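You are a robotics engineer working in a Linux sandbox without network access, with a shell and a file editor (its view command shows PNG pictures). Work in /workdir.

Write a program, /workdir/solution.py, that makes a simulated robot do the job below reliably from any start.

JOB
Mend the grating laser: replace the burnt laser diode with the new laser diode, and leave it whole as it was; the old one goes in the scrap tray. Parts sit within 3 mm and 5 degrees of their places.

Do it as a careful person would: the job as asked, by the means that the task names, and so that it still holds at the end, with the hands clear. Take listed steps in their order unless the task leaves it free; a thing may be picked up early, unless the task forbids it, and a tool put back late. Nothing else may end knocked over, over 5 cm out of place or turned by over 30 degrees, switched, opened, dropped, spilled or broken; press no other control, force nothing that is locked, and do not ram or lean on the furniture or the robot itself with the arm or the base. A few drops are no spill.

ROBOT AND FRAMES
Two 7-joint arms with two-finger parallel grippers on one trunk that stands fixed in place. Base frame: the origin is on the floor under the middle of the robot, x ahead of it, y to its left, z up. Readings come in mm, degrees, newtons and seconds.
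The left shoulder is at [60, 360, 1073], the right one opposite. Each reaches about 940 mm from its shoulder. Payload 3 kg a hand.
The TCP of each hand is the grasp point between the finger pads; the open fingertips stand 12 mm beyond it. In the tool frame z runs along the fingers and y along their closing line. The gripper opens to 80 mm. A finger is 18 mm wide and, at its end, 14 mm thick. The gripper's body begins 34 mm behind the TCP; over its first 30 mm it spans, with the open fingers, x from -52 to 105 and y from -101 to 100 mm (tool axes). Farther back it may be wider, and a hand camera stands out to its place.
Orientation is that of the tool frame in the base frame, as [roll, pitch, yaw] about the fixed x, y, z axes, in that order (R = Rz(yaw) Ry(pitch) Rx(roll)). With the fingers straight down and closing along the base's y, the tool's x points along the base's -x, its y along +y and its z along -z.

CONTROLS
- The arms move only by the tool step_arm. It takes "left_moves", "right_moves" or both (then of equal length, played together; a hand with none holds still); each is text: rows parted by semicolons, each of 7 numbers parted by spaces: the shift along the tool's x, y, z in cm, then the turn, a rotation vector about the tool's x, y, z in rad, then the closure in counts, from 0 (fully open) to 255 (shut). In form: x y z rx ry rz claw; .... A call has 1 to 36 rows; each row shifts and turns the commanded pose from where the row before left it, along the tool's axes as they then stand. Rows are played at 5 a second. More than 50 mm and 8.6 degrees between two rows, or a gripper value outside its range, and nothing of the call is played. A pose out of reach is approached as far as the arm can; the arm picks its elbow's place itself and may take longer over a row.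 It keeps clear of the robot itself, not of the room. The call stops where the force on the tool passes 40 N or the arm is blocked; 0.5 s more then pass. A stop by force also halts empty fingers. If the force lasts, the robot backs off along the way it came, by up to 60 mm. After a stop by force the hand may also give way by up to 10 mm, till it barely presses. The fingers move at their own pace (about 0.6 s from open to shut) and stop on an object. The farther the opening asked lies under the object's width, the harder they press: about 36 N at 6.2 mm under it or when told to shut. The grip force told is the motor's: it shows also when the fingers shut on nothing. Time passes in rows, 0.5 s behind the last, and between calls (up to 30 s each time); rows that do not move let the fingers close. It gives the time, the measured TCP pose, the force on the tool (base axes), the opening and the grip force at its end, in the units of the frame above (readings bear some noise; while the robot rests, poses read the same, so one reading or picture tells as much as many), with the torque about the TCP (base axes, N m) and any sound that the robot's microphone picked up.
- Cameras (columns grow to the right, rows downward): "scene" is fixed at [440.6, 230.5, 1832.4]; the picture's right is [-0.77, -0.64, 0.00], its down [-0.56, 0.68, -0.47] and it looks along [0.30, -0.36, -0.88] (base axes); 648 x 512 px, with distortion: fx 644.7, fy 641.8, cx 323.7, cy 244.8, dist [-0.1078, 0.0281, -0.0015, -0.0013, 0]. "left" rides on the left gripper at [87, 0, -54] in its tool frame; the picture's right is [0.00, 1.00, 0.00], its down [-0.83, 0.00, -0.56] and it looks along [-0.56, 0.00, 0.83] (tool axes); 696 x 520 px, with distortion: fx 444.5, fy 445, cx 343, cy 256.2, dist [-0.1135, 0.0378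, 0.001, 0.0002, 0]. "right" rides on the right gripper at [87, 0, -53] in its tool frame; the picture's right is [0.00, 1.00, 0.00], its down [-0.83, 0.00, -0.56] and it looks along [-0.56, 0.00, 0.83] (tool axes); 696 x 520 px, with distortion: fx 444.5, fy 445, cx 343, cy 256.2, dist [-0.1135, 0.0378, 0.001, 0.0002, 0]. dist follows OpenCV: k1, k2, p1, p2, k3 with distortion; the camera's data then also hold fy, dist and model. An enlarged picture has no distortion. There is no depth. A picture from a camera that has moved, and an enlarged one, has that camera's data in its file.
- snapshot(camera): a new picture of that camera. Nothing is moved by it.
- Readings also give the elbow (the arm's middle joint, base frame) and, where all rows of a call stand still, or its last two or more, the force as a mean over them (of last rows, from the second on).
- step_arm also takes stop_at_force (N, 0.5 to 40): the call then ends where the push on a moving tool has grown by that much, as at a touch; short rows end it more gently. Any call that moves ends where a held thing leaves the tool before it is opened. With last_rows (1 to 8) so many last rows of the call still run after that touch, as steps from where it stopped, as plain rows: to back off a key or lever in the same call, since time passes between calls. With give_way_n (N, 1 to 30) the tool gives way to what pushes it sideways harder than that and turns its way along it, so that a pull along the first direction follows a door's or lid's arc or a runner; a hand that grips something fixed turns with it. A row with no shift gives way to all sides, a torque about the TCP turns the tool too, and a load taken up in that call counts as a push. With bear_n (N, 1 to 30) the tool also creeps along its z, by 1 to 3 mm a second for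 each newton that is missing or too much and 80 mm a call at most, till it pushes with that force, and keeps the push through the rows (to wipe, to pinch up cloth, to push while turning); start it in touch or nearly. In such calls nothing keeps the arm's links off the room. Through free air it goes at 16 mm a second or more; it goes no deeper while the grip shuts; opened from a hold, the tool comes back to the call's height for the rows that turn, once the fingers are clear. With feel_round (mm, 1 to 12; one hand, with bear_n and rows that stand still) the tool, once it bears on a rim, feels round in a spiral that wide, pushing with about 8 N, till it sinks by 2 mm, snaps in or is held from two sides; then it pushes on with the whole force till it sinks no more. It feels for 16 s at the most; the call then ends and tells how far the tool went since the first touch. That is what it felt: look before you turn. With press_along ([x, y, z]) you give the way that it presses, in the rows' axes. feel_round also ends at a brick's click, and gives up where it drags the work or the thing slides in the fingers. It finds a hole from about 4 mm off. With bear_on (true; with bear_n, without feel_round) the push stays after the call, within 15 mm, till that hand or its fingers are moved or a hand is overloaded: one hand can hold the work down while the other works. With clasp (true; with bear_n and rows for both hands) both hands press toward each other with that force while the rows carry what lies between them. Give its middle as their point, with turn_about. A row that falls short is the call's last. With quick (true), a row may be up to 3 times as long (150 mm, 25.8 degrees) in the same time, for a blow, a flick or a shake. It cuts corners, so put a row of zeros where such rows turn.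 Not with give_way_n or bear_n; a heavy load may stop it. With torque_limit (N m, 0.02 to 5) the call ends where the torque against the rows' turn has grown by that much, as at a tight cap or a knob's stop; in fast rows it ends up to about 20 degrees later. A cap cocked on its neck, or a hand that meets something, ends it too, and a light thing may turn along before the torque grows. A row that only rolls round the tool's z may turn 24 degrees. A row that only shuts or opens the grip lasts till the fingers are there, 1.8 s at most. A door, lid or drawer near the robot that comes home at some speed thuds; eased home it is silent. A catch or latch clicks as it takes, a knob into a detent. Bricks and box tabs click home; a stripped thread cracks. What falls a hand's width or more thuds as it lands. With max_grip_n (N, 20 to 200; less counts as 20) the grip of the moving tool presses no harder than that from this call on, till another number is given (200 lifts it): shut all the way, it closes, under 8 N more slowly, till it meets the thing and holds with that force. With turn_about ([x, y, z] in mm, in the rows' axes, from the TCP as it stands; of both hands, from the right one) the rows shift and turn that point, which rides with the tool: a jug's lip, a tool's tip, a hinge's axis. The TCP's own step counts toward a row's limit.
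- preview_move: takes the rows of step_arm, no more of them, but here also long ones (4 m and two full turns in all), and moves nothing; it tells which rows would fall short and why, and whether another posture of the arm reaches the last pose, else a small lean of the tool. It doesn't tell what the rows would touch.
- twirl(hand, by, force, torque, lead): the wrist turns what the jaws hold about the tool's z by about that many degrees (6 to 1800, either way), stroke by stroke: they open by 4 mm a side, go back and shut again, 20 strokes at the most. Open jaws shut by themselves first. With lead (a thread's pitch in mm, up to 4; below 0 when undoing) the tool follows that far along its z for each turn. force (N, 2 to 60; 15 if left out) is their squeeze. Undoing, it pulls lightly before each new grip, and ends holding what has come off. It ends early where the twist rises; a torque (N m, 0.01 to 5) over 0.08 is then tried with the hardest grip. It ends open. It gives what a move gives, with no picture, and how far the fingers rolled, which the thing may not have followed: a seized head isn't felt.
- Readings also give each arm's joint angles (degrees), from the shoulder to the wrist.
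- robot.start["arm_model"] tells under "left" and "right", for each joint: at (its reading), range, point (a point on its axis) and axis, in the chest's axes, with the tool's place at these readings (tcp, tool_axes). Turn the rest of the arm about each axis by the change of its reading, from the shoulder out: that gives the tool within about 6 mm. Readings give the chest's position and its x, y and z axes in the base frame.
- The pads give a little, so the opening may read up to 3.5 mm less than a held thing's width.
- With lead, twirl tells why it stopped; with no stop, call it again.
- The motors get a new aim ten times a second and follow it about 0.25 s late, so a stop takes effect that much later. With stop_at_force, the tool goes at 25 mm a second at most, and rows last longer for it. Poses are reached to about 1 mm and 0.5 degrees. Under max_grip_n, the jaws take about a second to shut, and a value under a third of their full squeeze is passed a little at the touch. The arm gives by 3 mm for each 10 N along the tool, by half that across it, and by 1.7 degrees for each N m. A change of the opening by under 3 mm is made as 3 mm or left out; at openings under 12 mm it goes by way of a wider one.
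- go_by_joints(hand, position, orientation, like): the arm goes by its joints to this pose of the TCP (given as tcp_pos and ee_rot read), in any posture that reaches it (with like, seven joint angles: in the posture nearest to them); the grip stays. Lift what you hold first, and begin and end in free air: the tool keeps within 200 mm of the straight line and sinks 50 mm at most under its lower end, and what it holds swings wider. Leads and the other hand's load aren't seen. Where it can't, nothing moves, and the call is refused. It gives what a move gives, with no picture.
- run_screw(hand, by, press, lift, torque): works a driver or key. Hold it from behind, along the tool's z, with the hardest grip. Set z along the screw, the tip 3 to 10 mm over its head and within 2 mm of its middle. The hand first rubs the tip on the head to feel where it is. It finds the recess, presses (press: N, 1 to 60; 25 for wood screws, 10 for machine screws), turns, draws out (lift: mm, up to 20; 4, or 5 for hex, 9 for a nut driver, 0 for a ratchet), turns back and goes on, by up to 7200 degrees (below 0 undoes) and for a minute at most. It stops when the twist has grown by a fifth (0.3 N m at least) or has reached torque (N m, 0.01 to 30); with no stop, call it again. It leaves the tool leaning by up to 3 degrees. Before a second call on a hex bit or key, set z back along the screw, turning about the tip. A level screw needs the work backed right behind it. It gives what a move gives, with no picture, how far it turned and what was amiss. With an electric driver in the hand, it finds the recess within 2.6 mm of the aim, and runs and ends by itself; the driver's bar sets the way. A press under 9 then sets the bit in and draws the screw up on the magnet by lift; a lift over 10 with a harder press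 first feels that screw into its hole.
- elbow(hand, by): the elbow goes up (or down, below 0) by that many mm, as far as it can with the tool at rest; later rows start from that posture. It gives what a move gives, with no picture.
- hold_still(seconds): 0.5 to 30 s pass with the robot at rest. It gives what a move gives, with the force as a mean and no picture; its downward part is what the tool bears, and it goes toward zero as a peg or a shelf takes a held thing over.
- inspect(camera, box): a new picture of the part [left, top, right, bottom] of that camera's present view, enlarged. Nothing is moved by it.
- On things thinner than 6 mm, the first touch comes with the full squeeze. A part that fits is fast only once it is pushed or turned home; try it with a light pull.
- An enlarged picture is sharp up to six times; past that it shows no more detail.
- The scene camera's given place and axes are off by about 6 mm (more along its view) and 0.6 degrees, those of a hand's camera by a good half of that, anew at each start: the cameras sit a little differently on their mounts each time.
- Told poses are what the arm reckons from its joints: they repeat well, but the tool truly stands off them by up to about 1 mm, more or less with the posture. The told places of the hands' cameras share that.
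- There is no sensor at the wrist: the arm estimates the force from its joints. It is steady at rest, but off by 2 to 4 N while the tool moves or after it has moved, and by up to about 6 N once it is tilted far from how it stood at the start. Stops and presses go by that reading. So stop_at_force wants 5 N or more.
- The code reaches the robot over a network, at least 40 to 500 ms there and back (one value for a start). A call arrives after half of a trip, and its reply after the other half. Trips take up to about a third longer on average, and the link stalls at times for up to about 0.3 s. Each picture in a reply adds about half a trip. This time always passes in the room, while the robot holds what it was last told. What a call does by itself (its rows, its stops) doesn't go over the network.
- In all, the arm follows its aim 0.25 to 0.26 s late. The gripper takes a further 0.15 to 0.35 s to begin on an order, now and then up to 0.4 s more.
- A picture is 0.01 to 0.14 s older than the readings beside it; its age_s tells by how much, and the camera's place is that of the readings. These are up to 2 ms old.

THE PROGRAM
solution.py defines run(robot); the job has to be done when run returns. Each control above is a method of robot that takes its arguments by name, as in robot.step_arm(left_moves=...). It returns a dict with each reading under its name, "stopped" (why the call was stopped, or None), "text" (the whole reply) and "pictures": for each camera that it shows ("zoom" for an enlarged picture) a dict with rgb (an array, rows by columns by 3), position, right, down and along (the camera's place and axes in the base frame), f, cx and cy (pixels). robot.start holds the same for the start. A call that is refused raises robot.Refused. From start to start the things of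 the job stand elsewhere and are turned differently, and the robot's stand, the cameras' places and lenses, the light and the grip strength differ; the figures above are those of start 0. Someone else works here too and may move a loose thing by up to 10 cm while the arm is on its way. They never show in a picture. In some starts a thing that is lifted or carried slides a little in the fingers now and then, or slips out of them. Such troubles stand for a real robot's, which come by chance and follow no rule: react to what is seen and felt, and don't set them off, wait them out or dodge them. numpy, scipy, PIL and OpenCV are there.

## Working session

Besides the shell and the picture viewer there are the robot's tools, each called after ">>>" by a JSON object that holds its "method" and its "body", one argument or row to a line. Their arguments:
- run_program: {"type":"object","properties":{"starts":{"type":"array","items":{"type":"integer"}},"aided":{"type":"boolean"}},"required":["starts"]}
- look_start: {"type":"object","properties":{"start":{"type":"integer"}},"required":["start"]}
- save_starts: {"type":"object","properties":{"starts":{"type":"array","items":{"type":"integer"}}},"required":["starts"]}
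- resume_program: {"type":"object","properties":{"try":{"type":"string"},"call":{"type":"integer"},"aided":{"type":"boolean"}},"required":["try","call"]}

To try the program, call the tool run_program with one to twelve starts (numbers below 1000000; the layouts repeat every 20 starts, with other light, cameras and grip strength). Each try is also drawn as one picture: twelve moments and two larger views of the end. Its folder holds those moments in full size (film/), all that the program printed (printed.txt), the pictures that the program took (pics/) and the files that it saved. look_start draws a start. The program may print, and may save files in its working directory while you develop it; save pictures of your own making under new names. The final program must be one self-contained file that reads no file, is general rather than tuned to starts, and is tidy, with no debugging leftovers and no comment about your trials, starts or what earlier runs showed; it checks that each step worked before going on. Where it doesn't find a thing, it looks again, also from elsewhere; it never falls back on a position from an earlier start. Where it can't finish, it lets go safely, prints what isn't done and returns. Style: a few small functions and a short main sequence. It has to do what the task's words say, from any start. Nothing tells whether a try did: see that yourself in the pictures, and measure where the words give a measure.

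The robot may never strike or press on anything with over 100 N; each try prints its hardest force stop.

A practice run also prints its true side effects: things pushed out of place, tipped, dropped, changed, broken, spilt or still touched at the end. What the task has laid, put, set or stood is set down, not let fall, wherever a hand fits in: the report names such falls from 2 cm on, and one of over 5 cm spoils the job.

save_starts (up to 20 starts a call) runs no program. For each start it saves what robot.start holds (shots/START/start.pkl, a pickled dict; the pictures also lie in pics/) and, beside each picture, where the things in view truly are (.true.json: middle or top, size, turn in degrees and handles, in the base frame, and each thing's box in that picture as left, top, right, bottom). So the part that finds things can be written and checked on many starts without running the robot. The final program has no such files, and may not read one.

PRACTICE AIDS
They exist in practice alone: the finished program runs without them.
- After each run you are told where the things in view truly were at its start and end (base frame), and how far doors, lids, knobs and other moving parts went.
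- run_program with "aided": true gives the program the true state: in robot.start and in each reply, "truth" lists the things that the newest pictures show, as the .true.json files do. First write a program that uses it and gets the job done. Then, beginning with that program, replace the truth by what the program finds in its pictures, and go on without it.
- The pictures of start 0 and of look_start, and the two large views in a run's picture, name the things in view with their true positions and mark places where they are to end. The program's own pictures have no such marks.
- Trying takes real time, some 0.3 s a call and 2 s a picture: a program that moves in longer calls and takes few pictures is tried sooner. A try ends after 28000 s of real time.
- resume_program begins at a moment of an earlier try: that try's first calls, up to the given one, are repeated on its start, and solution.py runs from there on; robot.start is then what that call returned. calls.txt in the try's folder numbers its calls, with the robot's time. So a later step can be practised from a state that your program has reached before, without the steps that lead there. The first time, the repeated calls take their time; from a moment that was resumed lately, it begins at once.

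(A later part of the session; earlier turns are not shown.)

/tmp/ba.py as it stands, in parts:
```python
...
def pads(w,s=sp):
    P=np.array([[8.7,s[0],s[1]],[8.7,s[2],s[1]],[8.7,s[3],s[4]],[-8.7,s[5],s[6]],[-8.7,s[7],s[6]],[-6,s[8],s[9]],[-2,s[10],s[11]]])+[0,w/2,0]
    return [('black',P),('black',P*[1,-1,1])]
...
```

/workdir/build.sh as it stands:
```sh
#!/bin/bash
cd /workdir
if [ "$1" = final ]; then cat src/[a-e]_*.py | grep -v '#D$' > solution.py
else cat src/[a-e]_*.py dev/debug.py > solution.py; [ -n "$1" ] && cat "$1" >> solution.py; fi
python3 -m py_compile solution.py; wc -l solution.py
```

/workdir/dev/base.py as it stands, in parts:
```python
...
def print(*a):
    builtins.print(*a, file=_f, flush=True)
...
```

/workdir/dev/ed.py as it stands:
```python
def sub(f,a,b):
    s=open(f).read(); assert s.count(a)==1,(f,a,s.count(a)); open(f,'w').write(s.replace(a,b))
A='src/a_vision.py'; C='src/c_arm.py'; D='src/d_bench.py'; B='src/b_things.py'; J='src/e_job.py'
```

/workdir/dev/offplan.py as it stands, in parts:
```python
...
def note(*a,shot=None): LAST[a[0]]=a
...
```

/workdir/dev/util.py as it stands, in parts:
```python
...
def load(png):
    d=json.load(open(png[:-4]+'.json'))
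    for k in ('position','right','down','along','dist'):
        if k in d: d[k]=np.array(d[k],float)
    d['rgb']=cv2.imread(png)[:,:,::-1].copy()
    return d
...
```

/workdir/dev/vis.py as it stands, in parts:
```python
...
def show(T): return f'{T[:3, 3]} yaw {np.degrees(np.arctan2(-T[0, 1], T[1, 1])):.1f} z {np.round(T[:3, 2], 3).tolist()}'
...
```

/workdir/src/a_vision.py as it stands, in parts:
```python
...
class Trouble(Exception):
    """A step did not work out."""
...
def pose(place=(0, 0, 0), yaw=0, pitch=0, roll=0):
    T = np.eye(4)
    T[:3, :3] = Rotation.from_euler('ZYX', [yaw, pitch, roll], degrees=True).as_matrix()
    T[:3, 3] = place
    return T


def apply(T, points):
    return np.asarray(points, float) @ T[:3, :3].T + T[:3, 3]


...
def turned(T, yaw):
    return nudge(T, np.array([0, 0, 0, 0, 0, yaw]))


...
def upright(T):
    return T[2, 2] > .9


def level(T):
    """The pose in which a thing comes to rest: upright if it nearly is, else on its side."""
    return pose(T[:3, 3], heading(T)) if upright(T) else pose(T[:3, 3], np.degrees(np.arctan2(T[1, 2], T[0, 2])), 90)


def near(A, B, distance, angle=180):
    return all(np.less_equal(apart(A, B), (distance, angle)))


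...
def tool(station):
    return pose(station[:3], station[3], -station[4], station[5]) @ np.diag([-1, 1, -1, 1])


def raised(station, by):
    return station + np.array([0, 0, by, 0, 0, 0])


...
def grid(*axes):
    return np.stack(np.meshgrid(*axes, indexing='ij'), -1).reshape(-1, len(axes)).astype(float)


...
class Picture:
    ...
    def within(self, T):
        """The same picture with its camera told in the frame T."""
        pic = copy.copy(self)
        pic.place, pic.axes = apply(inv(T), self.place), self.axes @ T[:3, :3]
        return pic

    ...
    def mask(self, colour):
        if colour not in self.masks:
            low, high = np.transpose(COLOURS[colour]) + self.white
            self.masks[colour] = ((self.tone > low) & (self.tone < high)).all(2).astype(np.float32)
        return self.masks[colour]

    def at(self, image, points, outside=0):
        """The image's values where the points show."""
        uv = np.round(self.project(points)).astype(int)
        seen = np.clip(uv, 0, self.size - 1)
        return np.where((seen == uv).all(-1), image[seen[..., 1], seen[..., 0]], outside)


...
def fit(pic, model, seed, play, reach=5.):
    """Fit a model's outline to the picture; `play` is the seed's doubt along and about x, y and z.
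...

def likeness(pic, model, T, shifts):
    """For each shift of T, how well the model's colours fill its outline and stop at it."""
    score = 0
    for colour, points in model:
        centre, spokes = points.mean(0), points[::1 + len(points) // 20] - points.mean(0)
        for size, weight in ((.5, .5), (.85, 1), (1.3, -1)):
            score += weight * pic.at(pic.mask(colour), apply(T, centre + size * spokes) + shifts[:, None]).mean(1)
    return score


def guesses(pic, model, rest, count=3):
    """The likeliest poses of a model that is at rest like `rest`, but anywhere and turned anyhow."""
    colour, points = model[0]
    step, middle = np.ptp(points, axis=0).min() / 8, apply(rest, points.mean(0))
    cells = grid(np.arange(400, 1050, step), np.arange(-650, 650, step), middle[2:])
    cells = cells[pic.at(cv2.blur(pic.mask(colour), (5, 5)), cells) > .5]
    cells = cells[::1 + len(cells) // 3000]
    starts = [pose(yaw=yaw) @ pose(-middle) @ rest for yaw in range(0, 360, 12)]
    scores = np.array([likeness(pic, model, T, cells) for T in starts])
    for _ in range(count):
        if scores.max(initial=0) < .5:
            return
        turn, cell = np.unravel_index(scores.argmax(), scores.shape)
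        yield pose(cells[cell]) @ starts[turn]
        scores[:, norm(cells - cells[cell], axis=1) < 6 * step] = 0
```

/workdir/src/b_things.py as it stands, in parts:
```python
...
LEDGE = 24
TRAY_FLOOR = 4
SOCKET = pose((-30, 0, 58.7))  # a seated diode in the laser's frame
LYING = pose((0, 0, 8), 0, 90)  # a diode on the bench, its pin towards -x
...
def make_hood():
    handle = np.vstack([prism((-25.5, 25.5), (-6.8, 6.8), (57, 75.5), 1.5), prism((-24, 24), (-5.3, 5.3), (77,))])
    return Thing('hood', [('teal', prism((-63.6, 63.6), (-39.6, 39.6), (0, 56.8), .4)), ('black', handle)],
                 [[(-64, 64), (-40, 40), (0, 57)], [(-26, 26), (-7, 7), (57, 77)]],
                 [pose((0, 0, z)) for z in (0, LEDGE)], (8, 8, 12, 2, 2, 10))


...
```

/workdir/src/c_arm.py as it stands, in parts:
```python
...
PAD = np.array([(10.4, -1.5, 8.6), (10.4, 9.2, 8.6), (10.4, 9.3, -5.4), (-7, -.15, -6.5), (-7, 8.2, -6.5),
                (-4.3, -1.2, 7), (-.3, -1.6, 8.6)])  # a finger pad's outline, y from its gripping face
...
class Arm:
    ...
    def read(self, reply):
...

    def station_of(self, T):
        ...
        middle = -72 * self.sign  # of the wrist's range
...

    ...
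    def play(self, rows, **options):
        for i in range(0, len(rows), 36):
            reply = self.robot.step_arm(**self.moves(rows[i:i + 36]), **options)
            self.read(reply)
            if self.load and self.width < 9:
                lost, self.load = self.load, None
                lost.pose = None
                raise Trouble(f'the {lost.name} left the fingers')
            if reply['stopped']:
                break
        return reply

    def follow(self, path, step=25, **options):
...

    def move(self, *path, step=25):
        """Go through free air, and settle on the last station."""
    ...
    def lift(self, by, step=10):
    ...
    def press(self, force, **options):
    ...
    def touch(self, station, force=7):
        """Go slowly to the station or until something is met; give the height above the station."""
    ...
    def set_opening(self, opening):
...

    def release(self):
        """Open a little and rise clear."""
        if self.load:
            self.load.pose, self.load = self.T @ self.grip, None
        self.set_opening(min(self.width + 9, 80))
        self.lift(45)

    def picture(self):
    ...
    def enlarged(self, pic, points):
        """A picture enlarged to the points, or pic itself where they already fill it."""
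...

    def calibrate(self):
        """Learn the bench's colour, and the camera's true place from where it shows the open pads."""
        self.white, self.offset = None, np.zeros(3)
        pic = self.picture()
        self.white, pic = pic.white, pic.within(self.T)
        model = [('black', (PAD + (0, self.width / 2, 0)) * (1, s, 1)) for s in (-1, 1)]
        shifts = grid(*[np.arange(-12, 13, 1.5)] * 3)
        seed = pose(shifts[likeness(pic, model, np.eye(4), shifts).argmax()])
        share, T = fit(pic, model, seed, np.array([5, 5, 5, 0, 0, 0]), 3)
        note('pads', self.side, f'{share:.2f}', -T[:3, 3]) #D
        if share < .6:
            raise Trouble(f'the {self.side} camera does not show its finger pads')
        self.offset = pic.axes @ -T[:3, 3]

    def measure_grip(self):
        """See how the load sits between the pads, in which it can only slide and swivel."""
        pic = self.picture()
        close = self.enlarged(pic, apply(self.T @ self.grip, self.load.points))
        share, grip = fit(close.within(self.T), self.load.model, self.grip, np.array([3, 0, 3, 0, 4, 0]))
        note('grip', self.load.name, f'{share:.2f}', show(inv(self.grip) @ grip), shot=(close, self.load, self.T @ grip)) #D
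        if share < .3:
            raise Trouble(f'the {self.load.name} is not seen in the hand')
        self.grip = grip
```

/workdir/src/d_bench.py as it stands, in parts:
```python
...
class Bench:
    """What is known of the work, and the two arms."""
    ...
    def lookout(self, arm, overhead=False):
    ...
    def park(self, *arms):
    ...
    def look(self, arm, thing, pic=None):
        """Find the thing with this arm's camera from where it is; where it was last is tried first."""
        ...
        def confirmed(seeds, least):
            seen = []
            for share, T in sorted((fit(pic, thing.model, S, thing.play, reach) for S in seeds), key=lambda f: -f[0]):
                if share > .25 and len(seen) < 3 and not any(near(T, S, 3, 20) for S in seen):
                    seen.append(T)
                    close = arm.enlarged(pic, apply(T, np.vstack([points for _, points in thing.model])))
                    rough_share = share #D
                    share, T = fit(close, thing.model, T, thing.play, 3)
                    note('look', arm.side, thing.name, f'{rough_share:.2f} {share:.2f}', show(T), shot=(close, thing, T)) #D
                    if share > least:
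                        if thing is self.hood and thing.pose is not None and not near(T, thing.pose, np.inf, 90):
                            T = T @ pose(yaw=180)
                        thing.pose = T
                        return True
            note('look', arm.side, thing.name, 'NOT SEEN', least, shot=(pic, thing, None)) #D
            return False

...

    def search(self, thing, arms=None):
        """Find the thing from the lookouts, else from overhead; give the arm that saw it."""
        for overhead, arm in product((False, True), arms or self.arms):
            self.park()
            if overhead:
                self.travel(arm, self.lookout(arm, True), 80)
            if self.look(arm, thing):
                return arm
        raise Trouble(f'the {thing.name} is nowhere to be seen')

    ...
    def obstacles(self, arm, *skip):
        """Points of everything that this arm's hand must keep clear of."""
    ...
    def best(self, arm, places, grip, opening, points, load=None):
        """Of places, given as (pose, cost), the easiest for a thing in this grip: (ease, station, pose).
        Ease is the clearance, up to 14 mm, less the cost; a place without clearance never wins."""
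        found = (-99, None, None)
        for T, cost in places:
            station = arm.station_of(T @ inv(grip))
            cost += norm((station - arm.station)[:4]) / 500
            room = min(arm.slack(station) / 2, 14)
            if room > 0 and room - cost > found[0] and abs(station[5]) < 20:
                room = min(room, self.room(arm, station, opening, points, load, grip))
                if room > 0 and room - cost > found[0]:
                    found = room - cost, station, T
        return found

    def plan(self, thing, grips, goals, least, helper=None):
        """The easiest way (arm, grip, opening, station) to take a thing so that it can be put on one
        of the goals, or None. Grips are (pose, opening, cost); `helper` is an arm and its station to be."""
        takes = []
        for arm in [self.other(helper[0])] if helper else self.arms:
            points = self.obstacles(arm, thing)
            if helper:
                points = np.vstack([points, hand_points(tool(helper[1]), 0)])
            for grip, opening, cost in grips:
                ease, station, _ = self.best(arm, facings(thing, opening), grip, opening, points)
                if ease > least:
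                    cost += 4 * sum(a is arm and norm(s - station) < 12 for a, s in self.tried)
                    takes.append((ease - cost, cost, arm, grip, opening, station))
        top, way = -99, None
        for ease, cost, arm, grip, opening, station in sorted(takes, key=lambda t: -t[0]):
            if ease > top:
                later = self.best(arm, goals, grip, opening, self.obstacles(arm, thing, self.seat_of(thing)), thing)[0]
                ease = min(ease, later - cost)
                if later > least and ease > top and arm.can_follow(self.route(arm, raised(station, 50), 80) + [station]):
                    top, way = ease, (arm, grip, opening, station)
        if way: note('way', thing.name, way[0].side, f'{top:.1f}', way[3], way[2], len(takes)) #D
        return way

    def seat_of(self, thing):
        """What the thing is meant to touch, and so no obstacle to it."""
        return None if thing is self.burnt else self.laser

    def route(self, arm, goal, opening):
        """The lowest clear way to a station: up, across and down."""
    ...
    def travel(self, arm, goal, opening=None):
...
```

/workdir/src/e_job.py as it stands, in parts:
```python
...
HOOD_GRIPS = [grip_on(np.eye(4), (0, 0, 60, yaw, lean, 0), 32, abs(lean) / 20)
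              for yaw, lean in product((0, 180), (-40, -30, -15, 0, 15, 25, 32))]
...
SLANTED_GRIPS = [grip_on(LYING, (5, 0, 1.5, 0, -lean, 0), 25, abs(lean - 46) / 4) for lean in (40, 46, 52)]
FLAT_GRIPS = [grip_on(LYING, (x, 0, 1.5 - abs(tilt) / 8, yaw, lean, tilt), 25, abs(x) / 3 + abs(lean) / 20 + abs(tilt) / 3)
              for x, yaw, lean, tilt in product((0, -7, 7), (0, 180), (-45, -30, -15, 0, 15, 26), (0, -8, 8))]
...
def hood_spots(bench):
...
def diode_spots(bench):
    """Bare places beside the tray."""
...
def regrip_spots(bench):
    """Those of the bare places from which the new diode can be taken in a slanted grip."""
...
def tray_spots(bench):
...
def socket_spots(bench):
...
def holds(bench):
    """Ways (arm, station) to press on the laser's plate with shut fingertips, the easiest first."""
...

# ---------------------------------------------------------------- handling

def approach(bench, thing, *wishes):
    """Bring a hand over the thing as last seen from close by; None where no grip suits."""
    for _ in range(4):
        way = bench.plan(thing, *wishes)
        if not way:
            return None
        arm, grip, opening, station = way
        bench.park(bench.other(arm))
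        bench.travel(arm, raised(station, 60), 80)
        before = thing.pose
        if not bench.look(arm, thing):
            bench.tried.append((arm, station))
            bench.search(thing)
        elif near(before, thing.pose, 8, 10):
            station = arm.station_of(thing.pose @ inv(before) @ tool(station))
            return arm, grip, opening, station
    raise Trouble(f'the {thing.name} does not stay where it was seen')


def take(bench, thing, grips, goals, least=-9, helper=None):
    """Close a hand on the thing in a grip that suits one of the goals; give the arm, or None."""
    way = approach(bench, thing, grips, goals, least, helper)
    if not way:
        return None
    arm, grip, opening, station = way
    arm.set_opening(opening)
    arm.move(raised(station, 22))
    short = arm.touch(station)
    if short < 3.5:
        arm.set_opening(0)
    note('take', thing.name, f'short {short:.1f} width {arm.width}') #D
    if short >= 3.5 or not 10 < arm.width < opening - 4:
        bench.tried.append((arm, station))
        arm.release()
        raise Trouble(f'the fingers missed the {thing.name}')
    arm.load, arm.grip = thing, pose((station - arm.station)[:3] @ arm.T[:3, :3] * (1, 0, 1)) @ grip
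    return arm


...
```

```bash
cd /workdir; grep -n "bear" runs/00*/solution.py | cut -c1-260 | head -20; ls runs/011_start5/; sed -n '55,62p' runs/011_start5/calls.txt; cat runs/011_start5/printed.txt | cut -c1-300
```

```text
runs/008_start12/solution.py:141:            r = a.play([[0]*6]*10,bear_n=10,feel_round=4,press_along=list(a.R.T@[0,0,-1.])); print(r['text'][:400],r['text'][-400:]); st(r,'burnt laser diode','grating laser'); print('     rel',(a.p-p0)@ex,(a.p-p0)@ey,(a.p-p0)[
calls.txt
debug.txt
film
film.png
pics
printed.txt
shot000.jpg
shot001.jpg
shot002.jpg
shot003.jpg
shot004.jpg
shot005.jpg
shot006.jpg
shot007.jpg
shot008.jpg
shot009.jpg
shot010.jpg
shot011.jpg
shot012.jpg
shot013.jpg
shot014.jpg
shot015.jpg
shot016.jpg
shot017.jpg
shot018.jpg
shots.pkl
solution.py
55 86.8 s step_arm
56 88.3 s step_arm
57 90.3 s step_arm
58 92.5 s step_arm
59 96.5 s step_arm
60 97.5 s step_arm
CRASH Trouble('the right hand did not get through: stopped in row 2 (right hand): the force on the tool passed its limit at 40 N (the readings are from after the stop); the commanded pose is now the measure
```

```bash
cd /workdir; cat > solution.py <<'E'
import numpy as np
from scipy.spatial.transform import Rotation as Ro
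def run(robot):
    S={'r':robot.start}
    def R(h): return Ro.from_euler('xyz',S['r'][h+'_ee_rot'],degrees=True).as_matrix()
    def go(h,dz,n=1,still=2,claw=255,tag='',**k):
        d=R(h).T@[0,0,dz/n/10]
        rows=[f'{d[0]:.5f} {d[1]:.5f} {d[2]:.5f} 0 0 0 {claw}']*n+[f'0 0 0 0 0 0 {claw}']*still
        r=S['r']=robot.step_arm(**{h+'_moves':'; '.join(rows)},**k)
        print(tag,h[0],dz,'R',r['right_tcp_pos'],r['right_force'],r['right_grip_width'],'L',r['left_tcp_pos'][2],r['left_force'][2],(r['stopped'] or '')[20:90],'POP' if 'heard' in r['text'] else '',flush=True)
        return r
    down=lambda:list(R('right').T@[0,0,-1.])
    for i in range(3): go('right',-2.5,tag='plain')
    go('right',0,still=15,tag='wait')
    go('right',20,4,tag='up')
    go('right',-20,8,0,stop_at_force=7,tag='touch')
    r=go('right',0,1,7,bear_n=26,bear_on=True,press_along=down(),tag='bear_on'); print(r['text'][-420:])
    for i in range(9):
        if 'heard' in go('left',1,tag='pull')['text']: break
    go('right',0,1,4,bear_n=2,press_along=down(),tag='ease')
    go('right',20,4,tag='up')
E
```

```text
(no output)
```

>>> {"method": "resume_program", "body": {
  "try": "011_start5",
  "call": 57
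}}

```text
start 5: the program ran to its end; ended at 119 s after 18 calls; force stops 0; side effects: ecdl burnt is still touched; picture: runs/012_start5/film.png
truly, at the start (base frame, mm): grating laser middle [741.0, -136.0, 895.0], turned -79.0 degrees; laser hood middle [739.0, -137.0, 932.0], turned -79.0 degrees; new laser diode middle [670.0, -4.0, 878.0], turned 98.0 degrees; ecdl scrap top [611.0, -111.0, 874.0], turned 2.0 degrees; ball driver middle [647.0, 163.0, 881.0], turned 80.0 degrees; white lint-free cloth middle [732.0, -348.0, 871.0], its own corners [[615.0, -479.0, 874.0], [854.0, -467.0, 871.0], [844.0, -225.0, 871.0], [605.0, -237.0, 871.0]], 100% lying open; diode holder middle [618.0, -34.0, 879.0], turned -80.0 degrees; scrap tray middle [611.0, -111.0, 881.0], turned 2.0 degrees; cap middle [970.0, 150.0, 999.0], turned 0.0 degrees; lab bottle middle [970.0, 150.0, 938.0], turned 0.0 degrees; top tool cabinet drawer middle [732.0, -290.0, 744.0], slid to 0.0 (shut 0.0, open 445.0); laser leaflet middle [973.0, -279.0, 1003.0], turned -92.0 degrees
truly, at the end (base frame, mm): grating laser middle [741.0, -137.0, 898.0], turned -78.0 degrees; laser hood middle [750.0, -367.0, 909.0], turned -79.0 degrees; new laser diode middle [670.0, -4.0, 878.0], turned 98.0 degrees; burnt laser diode middle [734.0, -108.0, 928.0], turned -79.0 degrees; ecdl scrap top [611.0, -111.0, 874.0], turned 2.0 degrees; scrap tray middle [611.0, -111.0, 881.0], turned 2.0 degrees; diode holder middle [618.0, -34.0, 879.0], turned -80.0 degrees; white lint-free cloth middle [732.0, -348.0, 871.0], its own corners [[615.0, -479.0, 874.0], [854.0, -467.0, 871.0], [844.0, -225.0, 871.0], [605.0, -237.0, 871.0]], 100% lying open; ball driver middle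 [647.0, 163.0, 881.0], turned 80.0 degrees; laser leaflet middle [973.0, -279.0, 1003.0], turned -92.0 degrees; lab bottle middle [970.0, 150.0, 938.0], turned 0.0 degrees; cap middle [970.0, 150.0, 999.0], turned 0.0 degrees; second tool cabinet drawer middle [732.0, -290.0, 609.0], slid to 0.0 (shut 0.0, open 445.0)
truly, parts that move: top tool cabinet drawer slides from 0 (shut) to 445 (open) mm: 0 at the start, 0 to 0 on the way, 0 at the end; second tool cabinet drawer slides from 0 (shut) to 445 (open) mm: 0 at the start, 0 to 0 on the way, 0 at the end
plain r -2.5 R [707.7, -133.9, 914.9] [-1.7, 0.0, 5.7] 0.0 L 932.4 -2.1  
plain r -2.5 R [707.7, -133.9, 914.9] [-2.0, 1.5, 8.8] 0.0 L 932.4 -2.2  
plain r -2.5 R [707.7, -133.9, 914.9] [-3.6, 1.6, 13.8] 0.0 L 932.4 -2.1  
wait r 0 R [707.7, -133.9, 914.9] [-3.6, 1.7, 14.0] 0.0 L 932.4 -2.1  
up r 20 R [708.1, -134.1, 926.7] [0.0, -0.6, -1.3] 0.0 L 932.4 -2.1  
touch r -20 R [707.3, -133.8, 915.2] [-0.5, -0.5, 0.3] 0.0 L 932.4 -2.1 ght hand): the force on the tool changed by as much as was asked; the  
bear_on r 0 R [707.2, -133.9, 915.2] [-8.5, -0.9, 25.4] 0.0 L 932.5 -2.1  
ce: [-7.73, -1.08, 21.92]
right_still pressing with: 26
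right_wrist_torque: [0.18, 0.45, -0.14]
right_grip_width: 0.0
right_grip_force: 30.3
right_joint angles: [8.3, 27.7, 12.9, 115.0, 29.4, 10.7, -50.8]
right_elbow: [273.0, -309.9, 1315.1]
right joints allow a turn about the tool's z of: [190.0, -220.0]
chest position: [-0.8, 0.0, 1073.1]
chest axes: [[1.0, 0.0, 0.0007], [0.0, 1.0, -0.0001], [-0.0007, 0.0001, 1.0]]
pull l 1 R [707.2, -133.9, 915.2] [-8.6, -0.8, 25.5] 0.0 L 932.5 -2.1  
pull l 1 R [707.2, -133.9, 915.2] [-8.7, -0.8, 25.6] 0.0 L 932.5 -3.7  
pull l 1 R [707.2, -133.9, 915.2] [-8.9, -0.8, 25.7] 0.0 L 932.5 -5.1  
pull l 1 R [707.2, -133.9, 915.2] [-9.1, -0.8, 25.8] 0.0 L 932.5 -6.6  
pull l 1 R [707.2, -133.9, 915.2] [-9.2, -0.8, 25.8] 0.0 L 932.5 -8.0  
pull l 1 R [707.2, -133.9, 915.2] [-9.3, -0.8, 26.0] 0.0 L 932.5 -9.7  
pull l 1 R [707.2, -133.9, 915.2] [-9.4, -0.7, 26.1] 0.0 L 932.6 -11.1  
pull l 1 R [707.2, -133.9, 915.2] [-9.4, -0.9, 26.1] 0.0 L 932.6 -12.5  
pull l 1 R [707.2, -133.9, 915.2] [-9.6, -1.0, 26.2] 0.0 L 932.7 -14.0  
ease r 0 R [707.5, -134.0, 915.5] [-1.0, -1.1, 2.1] 0.0 L 933.1 -14.7  
up r 20 R [708.5, -134.4, 934.8] [-0.9, 0.3, -1.8] 0.0 L 936.9 -16.6
```

```bash
cd /workdir; export OMP_NUM_THREADS=1 OPENBLAS_NUM_THREADS=1; python3 - <<'E'
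exec(open('dev/ed.py').read())
sub(A,'''        yield pose(cells[cell]) @ starts[turn]
''','''        yield from (turned(pose(cells[cell]) @ starts[turn], yaw) for yaw in (0, -18, 18))
''')
sub(B,"(8, 8, 12, 2, 2, 10))","(8, 8, 5, 1, 1, 10))")
sub(C,'''                lost, self.load = self.load, None
                lost.pose = None
                raise Trouble(f'the {lost.name} left the fingers')
''','''                raise Trouble(f'the {self.unload().name} left the fingers')
''')
sub(C,'''    def release(self):
        """Open a little and rise clear."""
        if self.load:
            self.load.pose, self.load = self.T @ self.grip, None
''','''    def unload(self):
        thing, self.load = self.load, None
        thing.pose = self.T @ self.grip
        return thing

    def release(self):
        """Open a little and rise clear."""
        if self.load:
            self.unload()
''')
s=open(C).read(); i=s.index('    def calibrate(self):')
open(C,'w').write(s[:i]+'''    def calibrate(self):
        """Learn the bench's colour, and the camera's true place from where it shows the open pads."""
        self.white, self.offset = None, np.zeros(3)
        pic = self.picture()
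        self.white, pic = pic.white, pic.within(self.T)
        model = [('black', (PAD + (0, self.width / 2, 0)) * (1, s, 1)) for s in (-1, 1)]
        shifts = grid(*[np.arange(-12, 13, 1.5)] * 3)
        seeds = [pose(shifts[likeness(pic, model, np.eye(4), shifts).argmax()]), *map(pose, grid(*[(-3, 0, 3)] * 3))]
        share, T = fits(pic, model, seeds, np.array([5, 5, 5, 0, 0, 0]), 3)[0]
        note('pads', self.side, f'{share:.2f}', -T[:3, 3]) #D
        if share > .6:
            self.offset = pic.axes @ -T[:3, 3]
        return share > .6

    def measure_grip(self):
        """See how the load sits between the pads, in which it can slide and swivel."""
        close = self.enlarged(self.picture(), apply(self.T @ self.grip, self.load.points))
        seeds = [pose((x, 0, z), 0, swivel) @ self.grip for x, z, swivel in ((0, 0, 0), *grid((-4, 4), (0, 6), (-8, 8)))]
        share, grip = fits(close.within(self.T), self.load.model, seeds, np.array([3, 1, 3, 1, 4, 1]), 4)[0]
        note('grip', self.load.name, f'{share:.2f}', show(inv(self.grip) @ grip), shot=(close, self.load, self.T @ grip)) #D
        if share < .3:
            raise Trouble(f'the {self.load.name} is not seen in the hand')
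        self.grip = grip
''')
sub(A,'''def likeness(pic''','''def fits(pic, model, seeds, play, reach):
    """The fits from several seeds, the best first."""
    return sorted((fit(pic, model, seed, play, reach) for seed in seeds), key=lambda f: -f[0])


def likeness(pic''')
sub(D,'''sorted((fit(pic, thing.model, S, thing.play, reach) for S in seeds), key=lambda f: -f[0]):''','''fits(pic, thing.model, seeds, thing.play, reach):''')
sub(D,'''            cost += norm((station - arm.station)[:4]) / 500
''','''            cost += norm((station - arm.station)[:4]) / 300
''')
sub(D,'''                room = min(room, self.room(arm, station, opening, points, load, grip))
''','''                seated = near(T, self.laser.pose, 70)
                room = min(room, self.room(arm, station, opening, points, None if seated else load, grip))
''')
sub(D,"self.obstacles(arm, thing, self.seat_of(thing))","self.obstacles(arm, thing)")
sub(D,'''    def seat_of(self, thing):
        """What the thing is meant to touch, and so no obstacle to it."""
        return None if thing is self.burnt else self.laser

''','')
sub(D,'''    def search(self''','''    def look_round(self, arm, thing):
        """Look at the thing and, in the same picture, at its neighbours."""
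        pic = arm.picture()
        found = self.look(arm, thing, pic)
        for other in (self.holder, self.tray):
            if found and thing in (self.new, self.burnt) and (other.pose is None or near(other.pose, thing.pose, 80)):
                self.look(arm, other, pic)
        return found

    def search(self''')
s=open(J).read(); i=s.index('# ---------------------------------------------------------------- handling')
open(J,'w').write(s[:i]+'''# ---------------------------------------------------------------- handling

def approach(bench, thing, *wishes):
    """Bring a hand over the thing as last seen from close by; None where no grip suits."""
    seen_by = None
    for _ in range(5):
        way = bench.plan(thing, *wishes)
        if not way or (way[0] is seen_by and near(seen_by.T, tool(raised(way[3], 60)), 16, 20)):
            return way
        arm, _, _, station = way
        bench.park(bench.other(arm))
        bench.travel(arm, raised(station, 60), 80)
        seen_by = arm if bench.look_round(arm, thing) else None
        if not seen_by:
            bench.tried.append((arm, station))
            bench.search(thing)
    raise Trouble(f'the {thing.name} does not stay where it was seen')


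def take(bench, thing, grips, goals, least=-9, helper=None):
    """Close a hand on the thing in a grip that suits one of the goals; give the arm, or None."""
    way = approach(bench, thing, grips, goals, least, helper)
    if not way:
        return None
    arm, grip, opening, station = way
    arm.set_opening(opening)
    arm.move(raised(station, 45), raised(station, 24))
    short = arm.touch(station)
    if short < 3.5:
        arm.set_opening(0)
    note('take', thing.name, f'short {short:.1f} width {arm.width}') #D
    if short >= 3.5 or not 10 < arm.width < opening - 4:
        bench.tried.append((arm, station))
        arm.release()
        raise Trouble(f'the fingers missed the {thing.name}')
    arm.load, arm.grip = thing, pose((station - arm.station)[:3] @ arm.T[:3, :3] * (1, 0, 1)) @ grip
    return arm


def carry(bench, arm, goals, above):
    """Bring the load over the easiest goal, see how it sits in the hand, and give that goal."""
    ease, station, goal = bench.best(arm, goals, arm.grip, arm.width + 9, bench.obstacles(arm), arm.load)
    note('carry', arm.load.name, f'{ease:.1f}', station) #D
    if goal is None:
        raise Trouble(f'there is no room to put the {arm.load.name}')
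    bench.travel(arm, raised(station, above))
    arm.measure_grip()
    return goal


def carry_to(bench, arm, target, goals_of, above):
    """Carry the load over a goal on the target, and give that goal as seen from there."""
    for _ in range(3):
        before, goal = target.pose, carry(bench, arm, goals_of(bench), above)
        if not (bench.look(arm, target) or bench.look(bench.other(arm), target)):
            break
        if near(before, target.pose, 10, 10):
            return target.pose @ inv(before) @ goal
    raise Trouble(f'the {target.name} is not where it was')


def lay(arm, goal):
    """Set the load down on the goal beneath it and let go."""
    station = arm.station_of(goal @ inv(arm.grip))
    arm.move(raised(station, 22))
    short = arm.touch(raised(station, -10), 6) - 10
    note('lay', arm.load.name, f'short {short:.1f}') #D
    if abs(short) > 7:
        raise Trouble(f'the {arm.load.name} finds no footing there')
    arm.release()


def pull_out(bench, arm, helper, hold):
    """Draw the diode out of its socket while the other hand holds the laser down."""
    bench.travel(helper, raised(hold, 45), 0)
    helper.move(raised(hold, 14))
    short = helper.touch(raised(hold, -10)) - 10
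    note('hold', helper.side, hold, f'short {short:.1f}') #D
    try:
        if not -4 < short < 6:
            raise Trouble('the fingertips missed the laser')
        helper.press(26, bear_on=True)
        arm.lift(30, 2.5)
    finally:
        helper.press(2)
        helper.lift(45)
    bench.park(helper)


def sink(arm, seat, above, force):
    """Lower the load into its seat, feeling for it where it lands on the rim; give what is left to go."""
    station = arm.station_of(seat @ inv(arm.grip))
    arm.move(raised(station, above))
    short = arm.touch(raised(station, -6), 6) - 6
    note('sink', arm.load.name, f'short {short:.1f}', arm.station - station) #D
    if 2 < short < 13:
        arm.press(force, feel_round=4)
        note('felt', arm.station - station) #D
    return arm.station[2] - station[2]


def regroup(bench):
    """Set down whatever is held, unless it sits fast, and go back to the lookouts."""
    for arm in bench.arms:
        if arm.load and not arm.follow([raised(arm.station, 20)], 2, stop_at_force=7)['stopped']:
            try:
                lay(arm, carry(bench, arm, hood_spots(bench) if arm.load is bench.hood else diode_spots(bench), 30))
            except Trouble:
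                if arm.load:
                    arm.touch(raised(arm.station, bench.height - arm.station[2]), 6)
        if arm.load:
            arm.release()
    bench.park()


# ---------------------------------------------------------------- the job

def survey(bench):
    """finding the laser and the scrap tray"""
    for arm in bench.arms:
        bench.park()
        if not arm.calibrate():
            bench.travel(arm, bench.lookout(arm, True), 80)
            arm.calibrate()
    bench.search(bench.hood)
    bench.laser.pose = level(bench.hood.pose) @ inv(COVER)
    bench.centre = bench.laser.pose[:3, 3] - (50, 0, 0)
    bench.park()
    cells = bench.centre + grid(range(-300, 300, 6), range(-500, 500, 6), [12])
    for arm in bench.arms:
        pic = arm.picture()
        smooth = cv2.GaussianBlur(pic.tone, (0, 0), 1.5)
        bench.views.append((pic, norm(cv2.morphologyEx(smooth, cv2.MORPH_GRADIENT, np.ones((3, 3))), axis=2)))
        bench.clutter = np.vstack([bench.clutter, cells[pic.at(pic.mask('blue'), cells) > 0] + (0, 0, 12)])
        for thing in (bench.tray, bench.holder, bench.new):
            if thing.pose is None:
                bench.look(arm, thing, pic)
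    if bench.tray.pose is None:
        bench.search(bench.tray)


def open_laser(bench):
    """taking the hood off"""
    hood, laser = bench.hood, bench.laser
    if bench.seat is not None:
        bench.search(hood)
    if near(hood.pose, laser.pose, 150):
        arm = take(bench, hood, HOOD_GRIPS, hood_spots(bench))
        if not arm:
            raise Trouble('the hood is out of reach')
        arm.measure_grip()
        if bench.seat is None:
            bench.seat = level(arm.T @ arm.grip)
            laser.pose = bench.seat @ inv(COVER)
        arm.lift(12, 3)
        arm.lift(48)
        lay(arm, carry(bench, arm, hood_spots(bench), 30))
    bench.watcher = bench.search(laser)
    seat = inv(laser.pose) @ bench.seat
    bench.seat = seat if near(seat, COVER, 10, 4) else COVER
    bench.burnt.pose = laser.pose @ SOCKET
    note('seat', show(seat)) #D


def in_tray(bench, diode):
    return (np.abs(apply(inv(bench.tray.pose), diode.pose[:3, 3])) < (42, 32, 24)).all()


def take_burnt_diode(bench):
    diode = bench.burnt
    if not near(diode.pose, bench.laser.pose @ SOCKET, 10):
        return take(bench, diode, FLAT_GRIPS, tray_spots(bench))
    for least, helper in product((7, 2), holds(bench)):
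        arm = take(bench, diode, SLANTED_GRIPS, tray_spots(bench), least, helper)
        if arm:
            pull_out(bench, arm, *helper)
            return arm


def scrap_burnt_diode(bench):
    """putting the burnt diode in the scrap tray"""
    diode, tray = bench.burnt, bench.tray
    for thing in (bench.laser, tray, diode):
        bench.search(thing)
    if in_tray(bench, diode):
        return
    arm = take_burnt_diode(bench)
    if not arm:
        raise Trouble('the burnt diode is out of reach')
    lay(arm, carry_to(bench, arm, tray, tray_spots, 40))
    if not (bench.look(arm, tray) and bench.look(arm, diode) and in_tray(bench, diode)):
        raise Trouble('the burnt diode is not seen in the tray')


def take_new_diode(bench):
    """Take the new diode in a slanted grip, laying it on a better place first where need be."""
    arm = take(bench, bench.new, SLANTED_GRIPS, socket_spots(bench), 4)
    if arm:
        return arm
    spots = regrip_spots(bench)
    arm = take(bench, bench.new, FLAT_GRIPS, spots)
    if arm:
        arm.lift(20)
        lay(arm, carry(bench, arm, spots, 30))
        return take(bench, bench.new, SLANTED_GRIPS, socket_spots(bench))


def seated(bench):
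    offset = apply(inv(bench.laser.pose @ SOCKET), bench.new.pose[:3, 3])
    note('seated', offset) #D
    return upright(bench.new.pose) and norm(offset[:2]) < 4 and offset[2] < 2.5


def fit_new_diode(bench):
    """fitting the new diode"""
    diode, laser = bench.new, bench.laser
    bench.search(diode, [bench.search(laser)] + bench.arms)
    if seated(bench):
        return
    arm = take_new_diode(bench)
    if not arm:
        raise Trouble('the new diode is out of reach')
    arm.lift(20)
    if abs(sink(arm, carry_to(bench, arm, laser, socket_spots, 45), 16, 28)) > 4:
        raise Trouble('the new diode does not go in')
    arm.release()
    if not (bench.look(arm, laser) and bench.look(arm, diode) and seated(bench)):
        raise Trouble('the new diode is not home')


def close_laser(bench):
    """putting the hood back"""
    hood, laser = bench.hood, bench.laser
    bench.search(hood)
    if not near(hood.pose, laser.pose, 100):
        bench.search(laser, [bench.watcher] + bench.arms)
    seat = laser.pose @ bench.seat
    arm = take(bench, hood, HOOD_GRIPS, [(seat, 0)])
    if not arm:
        raise Trouble('the hood is out of reach')
    arm.lift(20)
    if abs(sink(arm, carry(bench, arm, [(seat, 0)], 62), 58, 10)) > 2.5:
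        raise Trouble('the hood does not go down')
    arm.release()
    if not bench.look(arm, hood):
        bench.search(hood)
    note('closed', show(inv(seat) @ hood.pose)) #D
    if not near(hood.pose, seat, 5, 3):
        raise Trouble('the hood sits askew')


def persist(robot, bench, step):
    """Do a step, beginning it anew from a fresh look after each mishap."""
    for attempt in range(6):
        try:
            if attempt:
                regroup(bench)
            note('STEP', step.__name__, attempt) #D
            step(bench)
            return True
        except (Trouble, robot.Refused) as trouble:
            note('TROUBLE', trouble) #D
            print(f'{step.__name__}: {trouble}'[:150])
    return False


def run(robot):
    bench = Bench(robot)
    steps = [survey, open_laser, scrap_burnt_diode, fit_new_diode, close_laser]
    while steps and persist(robot, bench, steps[0]):
        steps.pop(0)
    persist(robot, bench, regroup)
    print('Not done: ' + ', '.join(step.__doc__ for step in steps) if steps else 'The laser is mended.')
''')
sub(B,"SOCKET = pose","COVER = pose((0, 0, LEDGE))  # the closed hood in the laser's frame\nSOCKET = pose")
E
./build.sh; python3 dev/offplan.py 14 7
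```

```text
1058 solution.py
14 hood r e9.1 y122 l-40 t0 o32 | burnt l e6.3 y-94 l50 t0 o25 hold#0/28 r 8.0 y62 l30 [ -6. -31.] | stage r e11.8 y7 l-0 t0 o25 | stage r e11.8 y187 l-0 t0 o25 6s
 7 hood r e10.8 y94 l25 t0 o32 | burnt l e8.0 y-74 l50 t-0 o25 hold#3/24 r 8.0 y114 l30 [  8. -23.] | stage r e-4.6 y209 l-27 t0 o44 | stage r e-4.6 y209 l-27 t0 o44 3s
```

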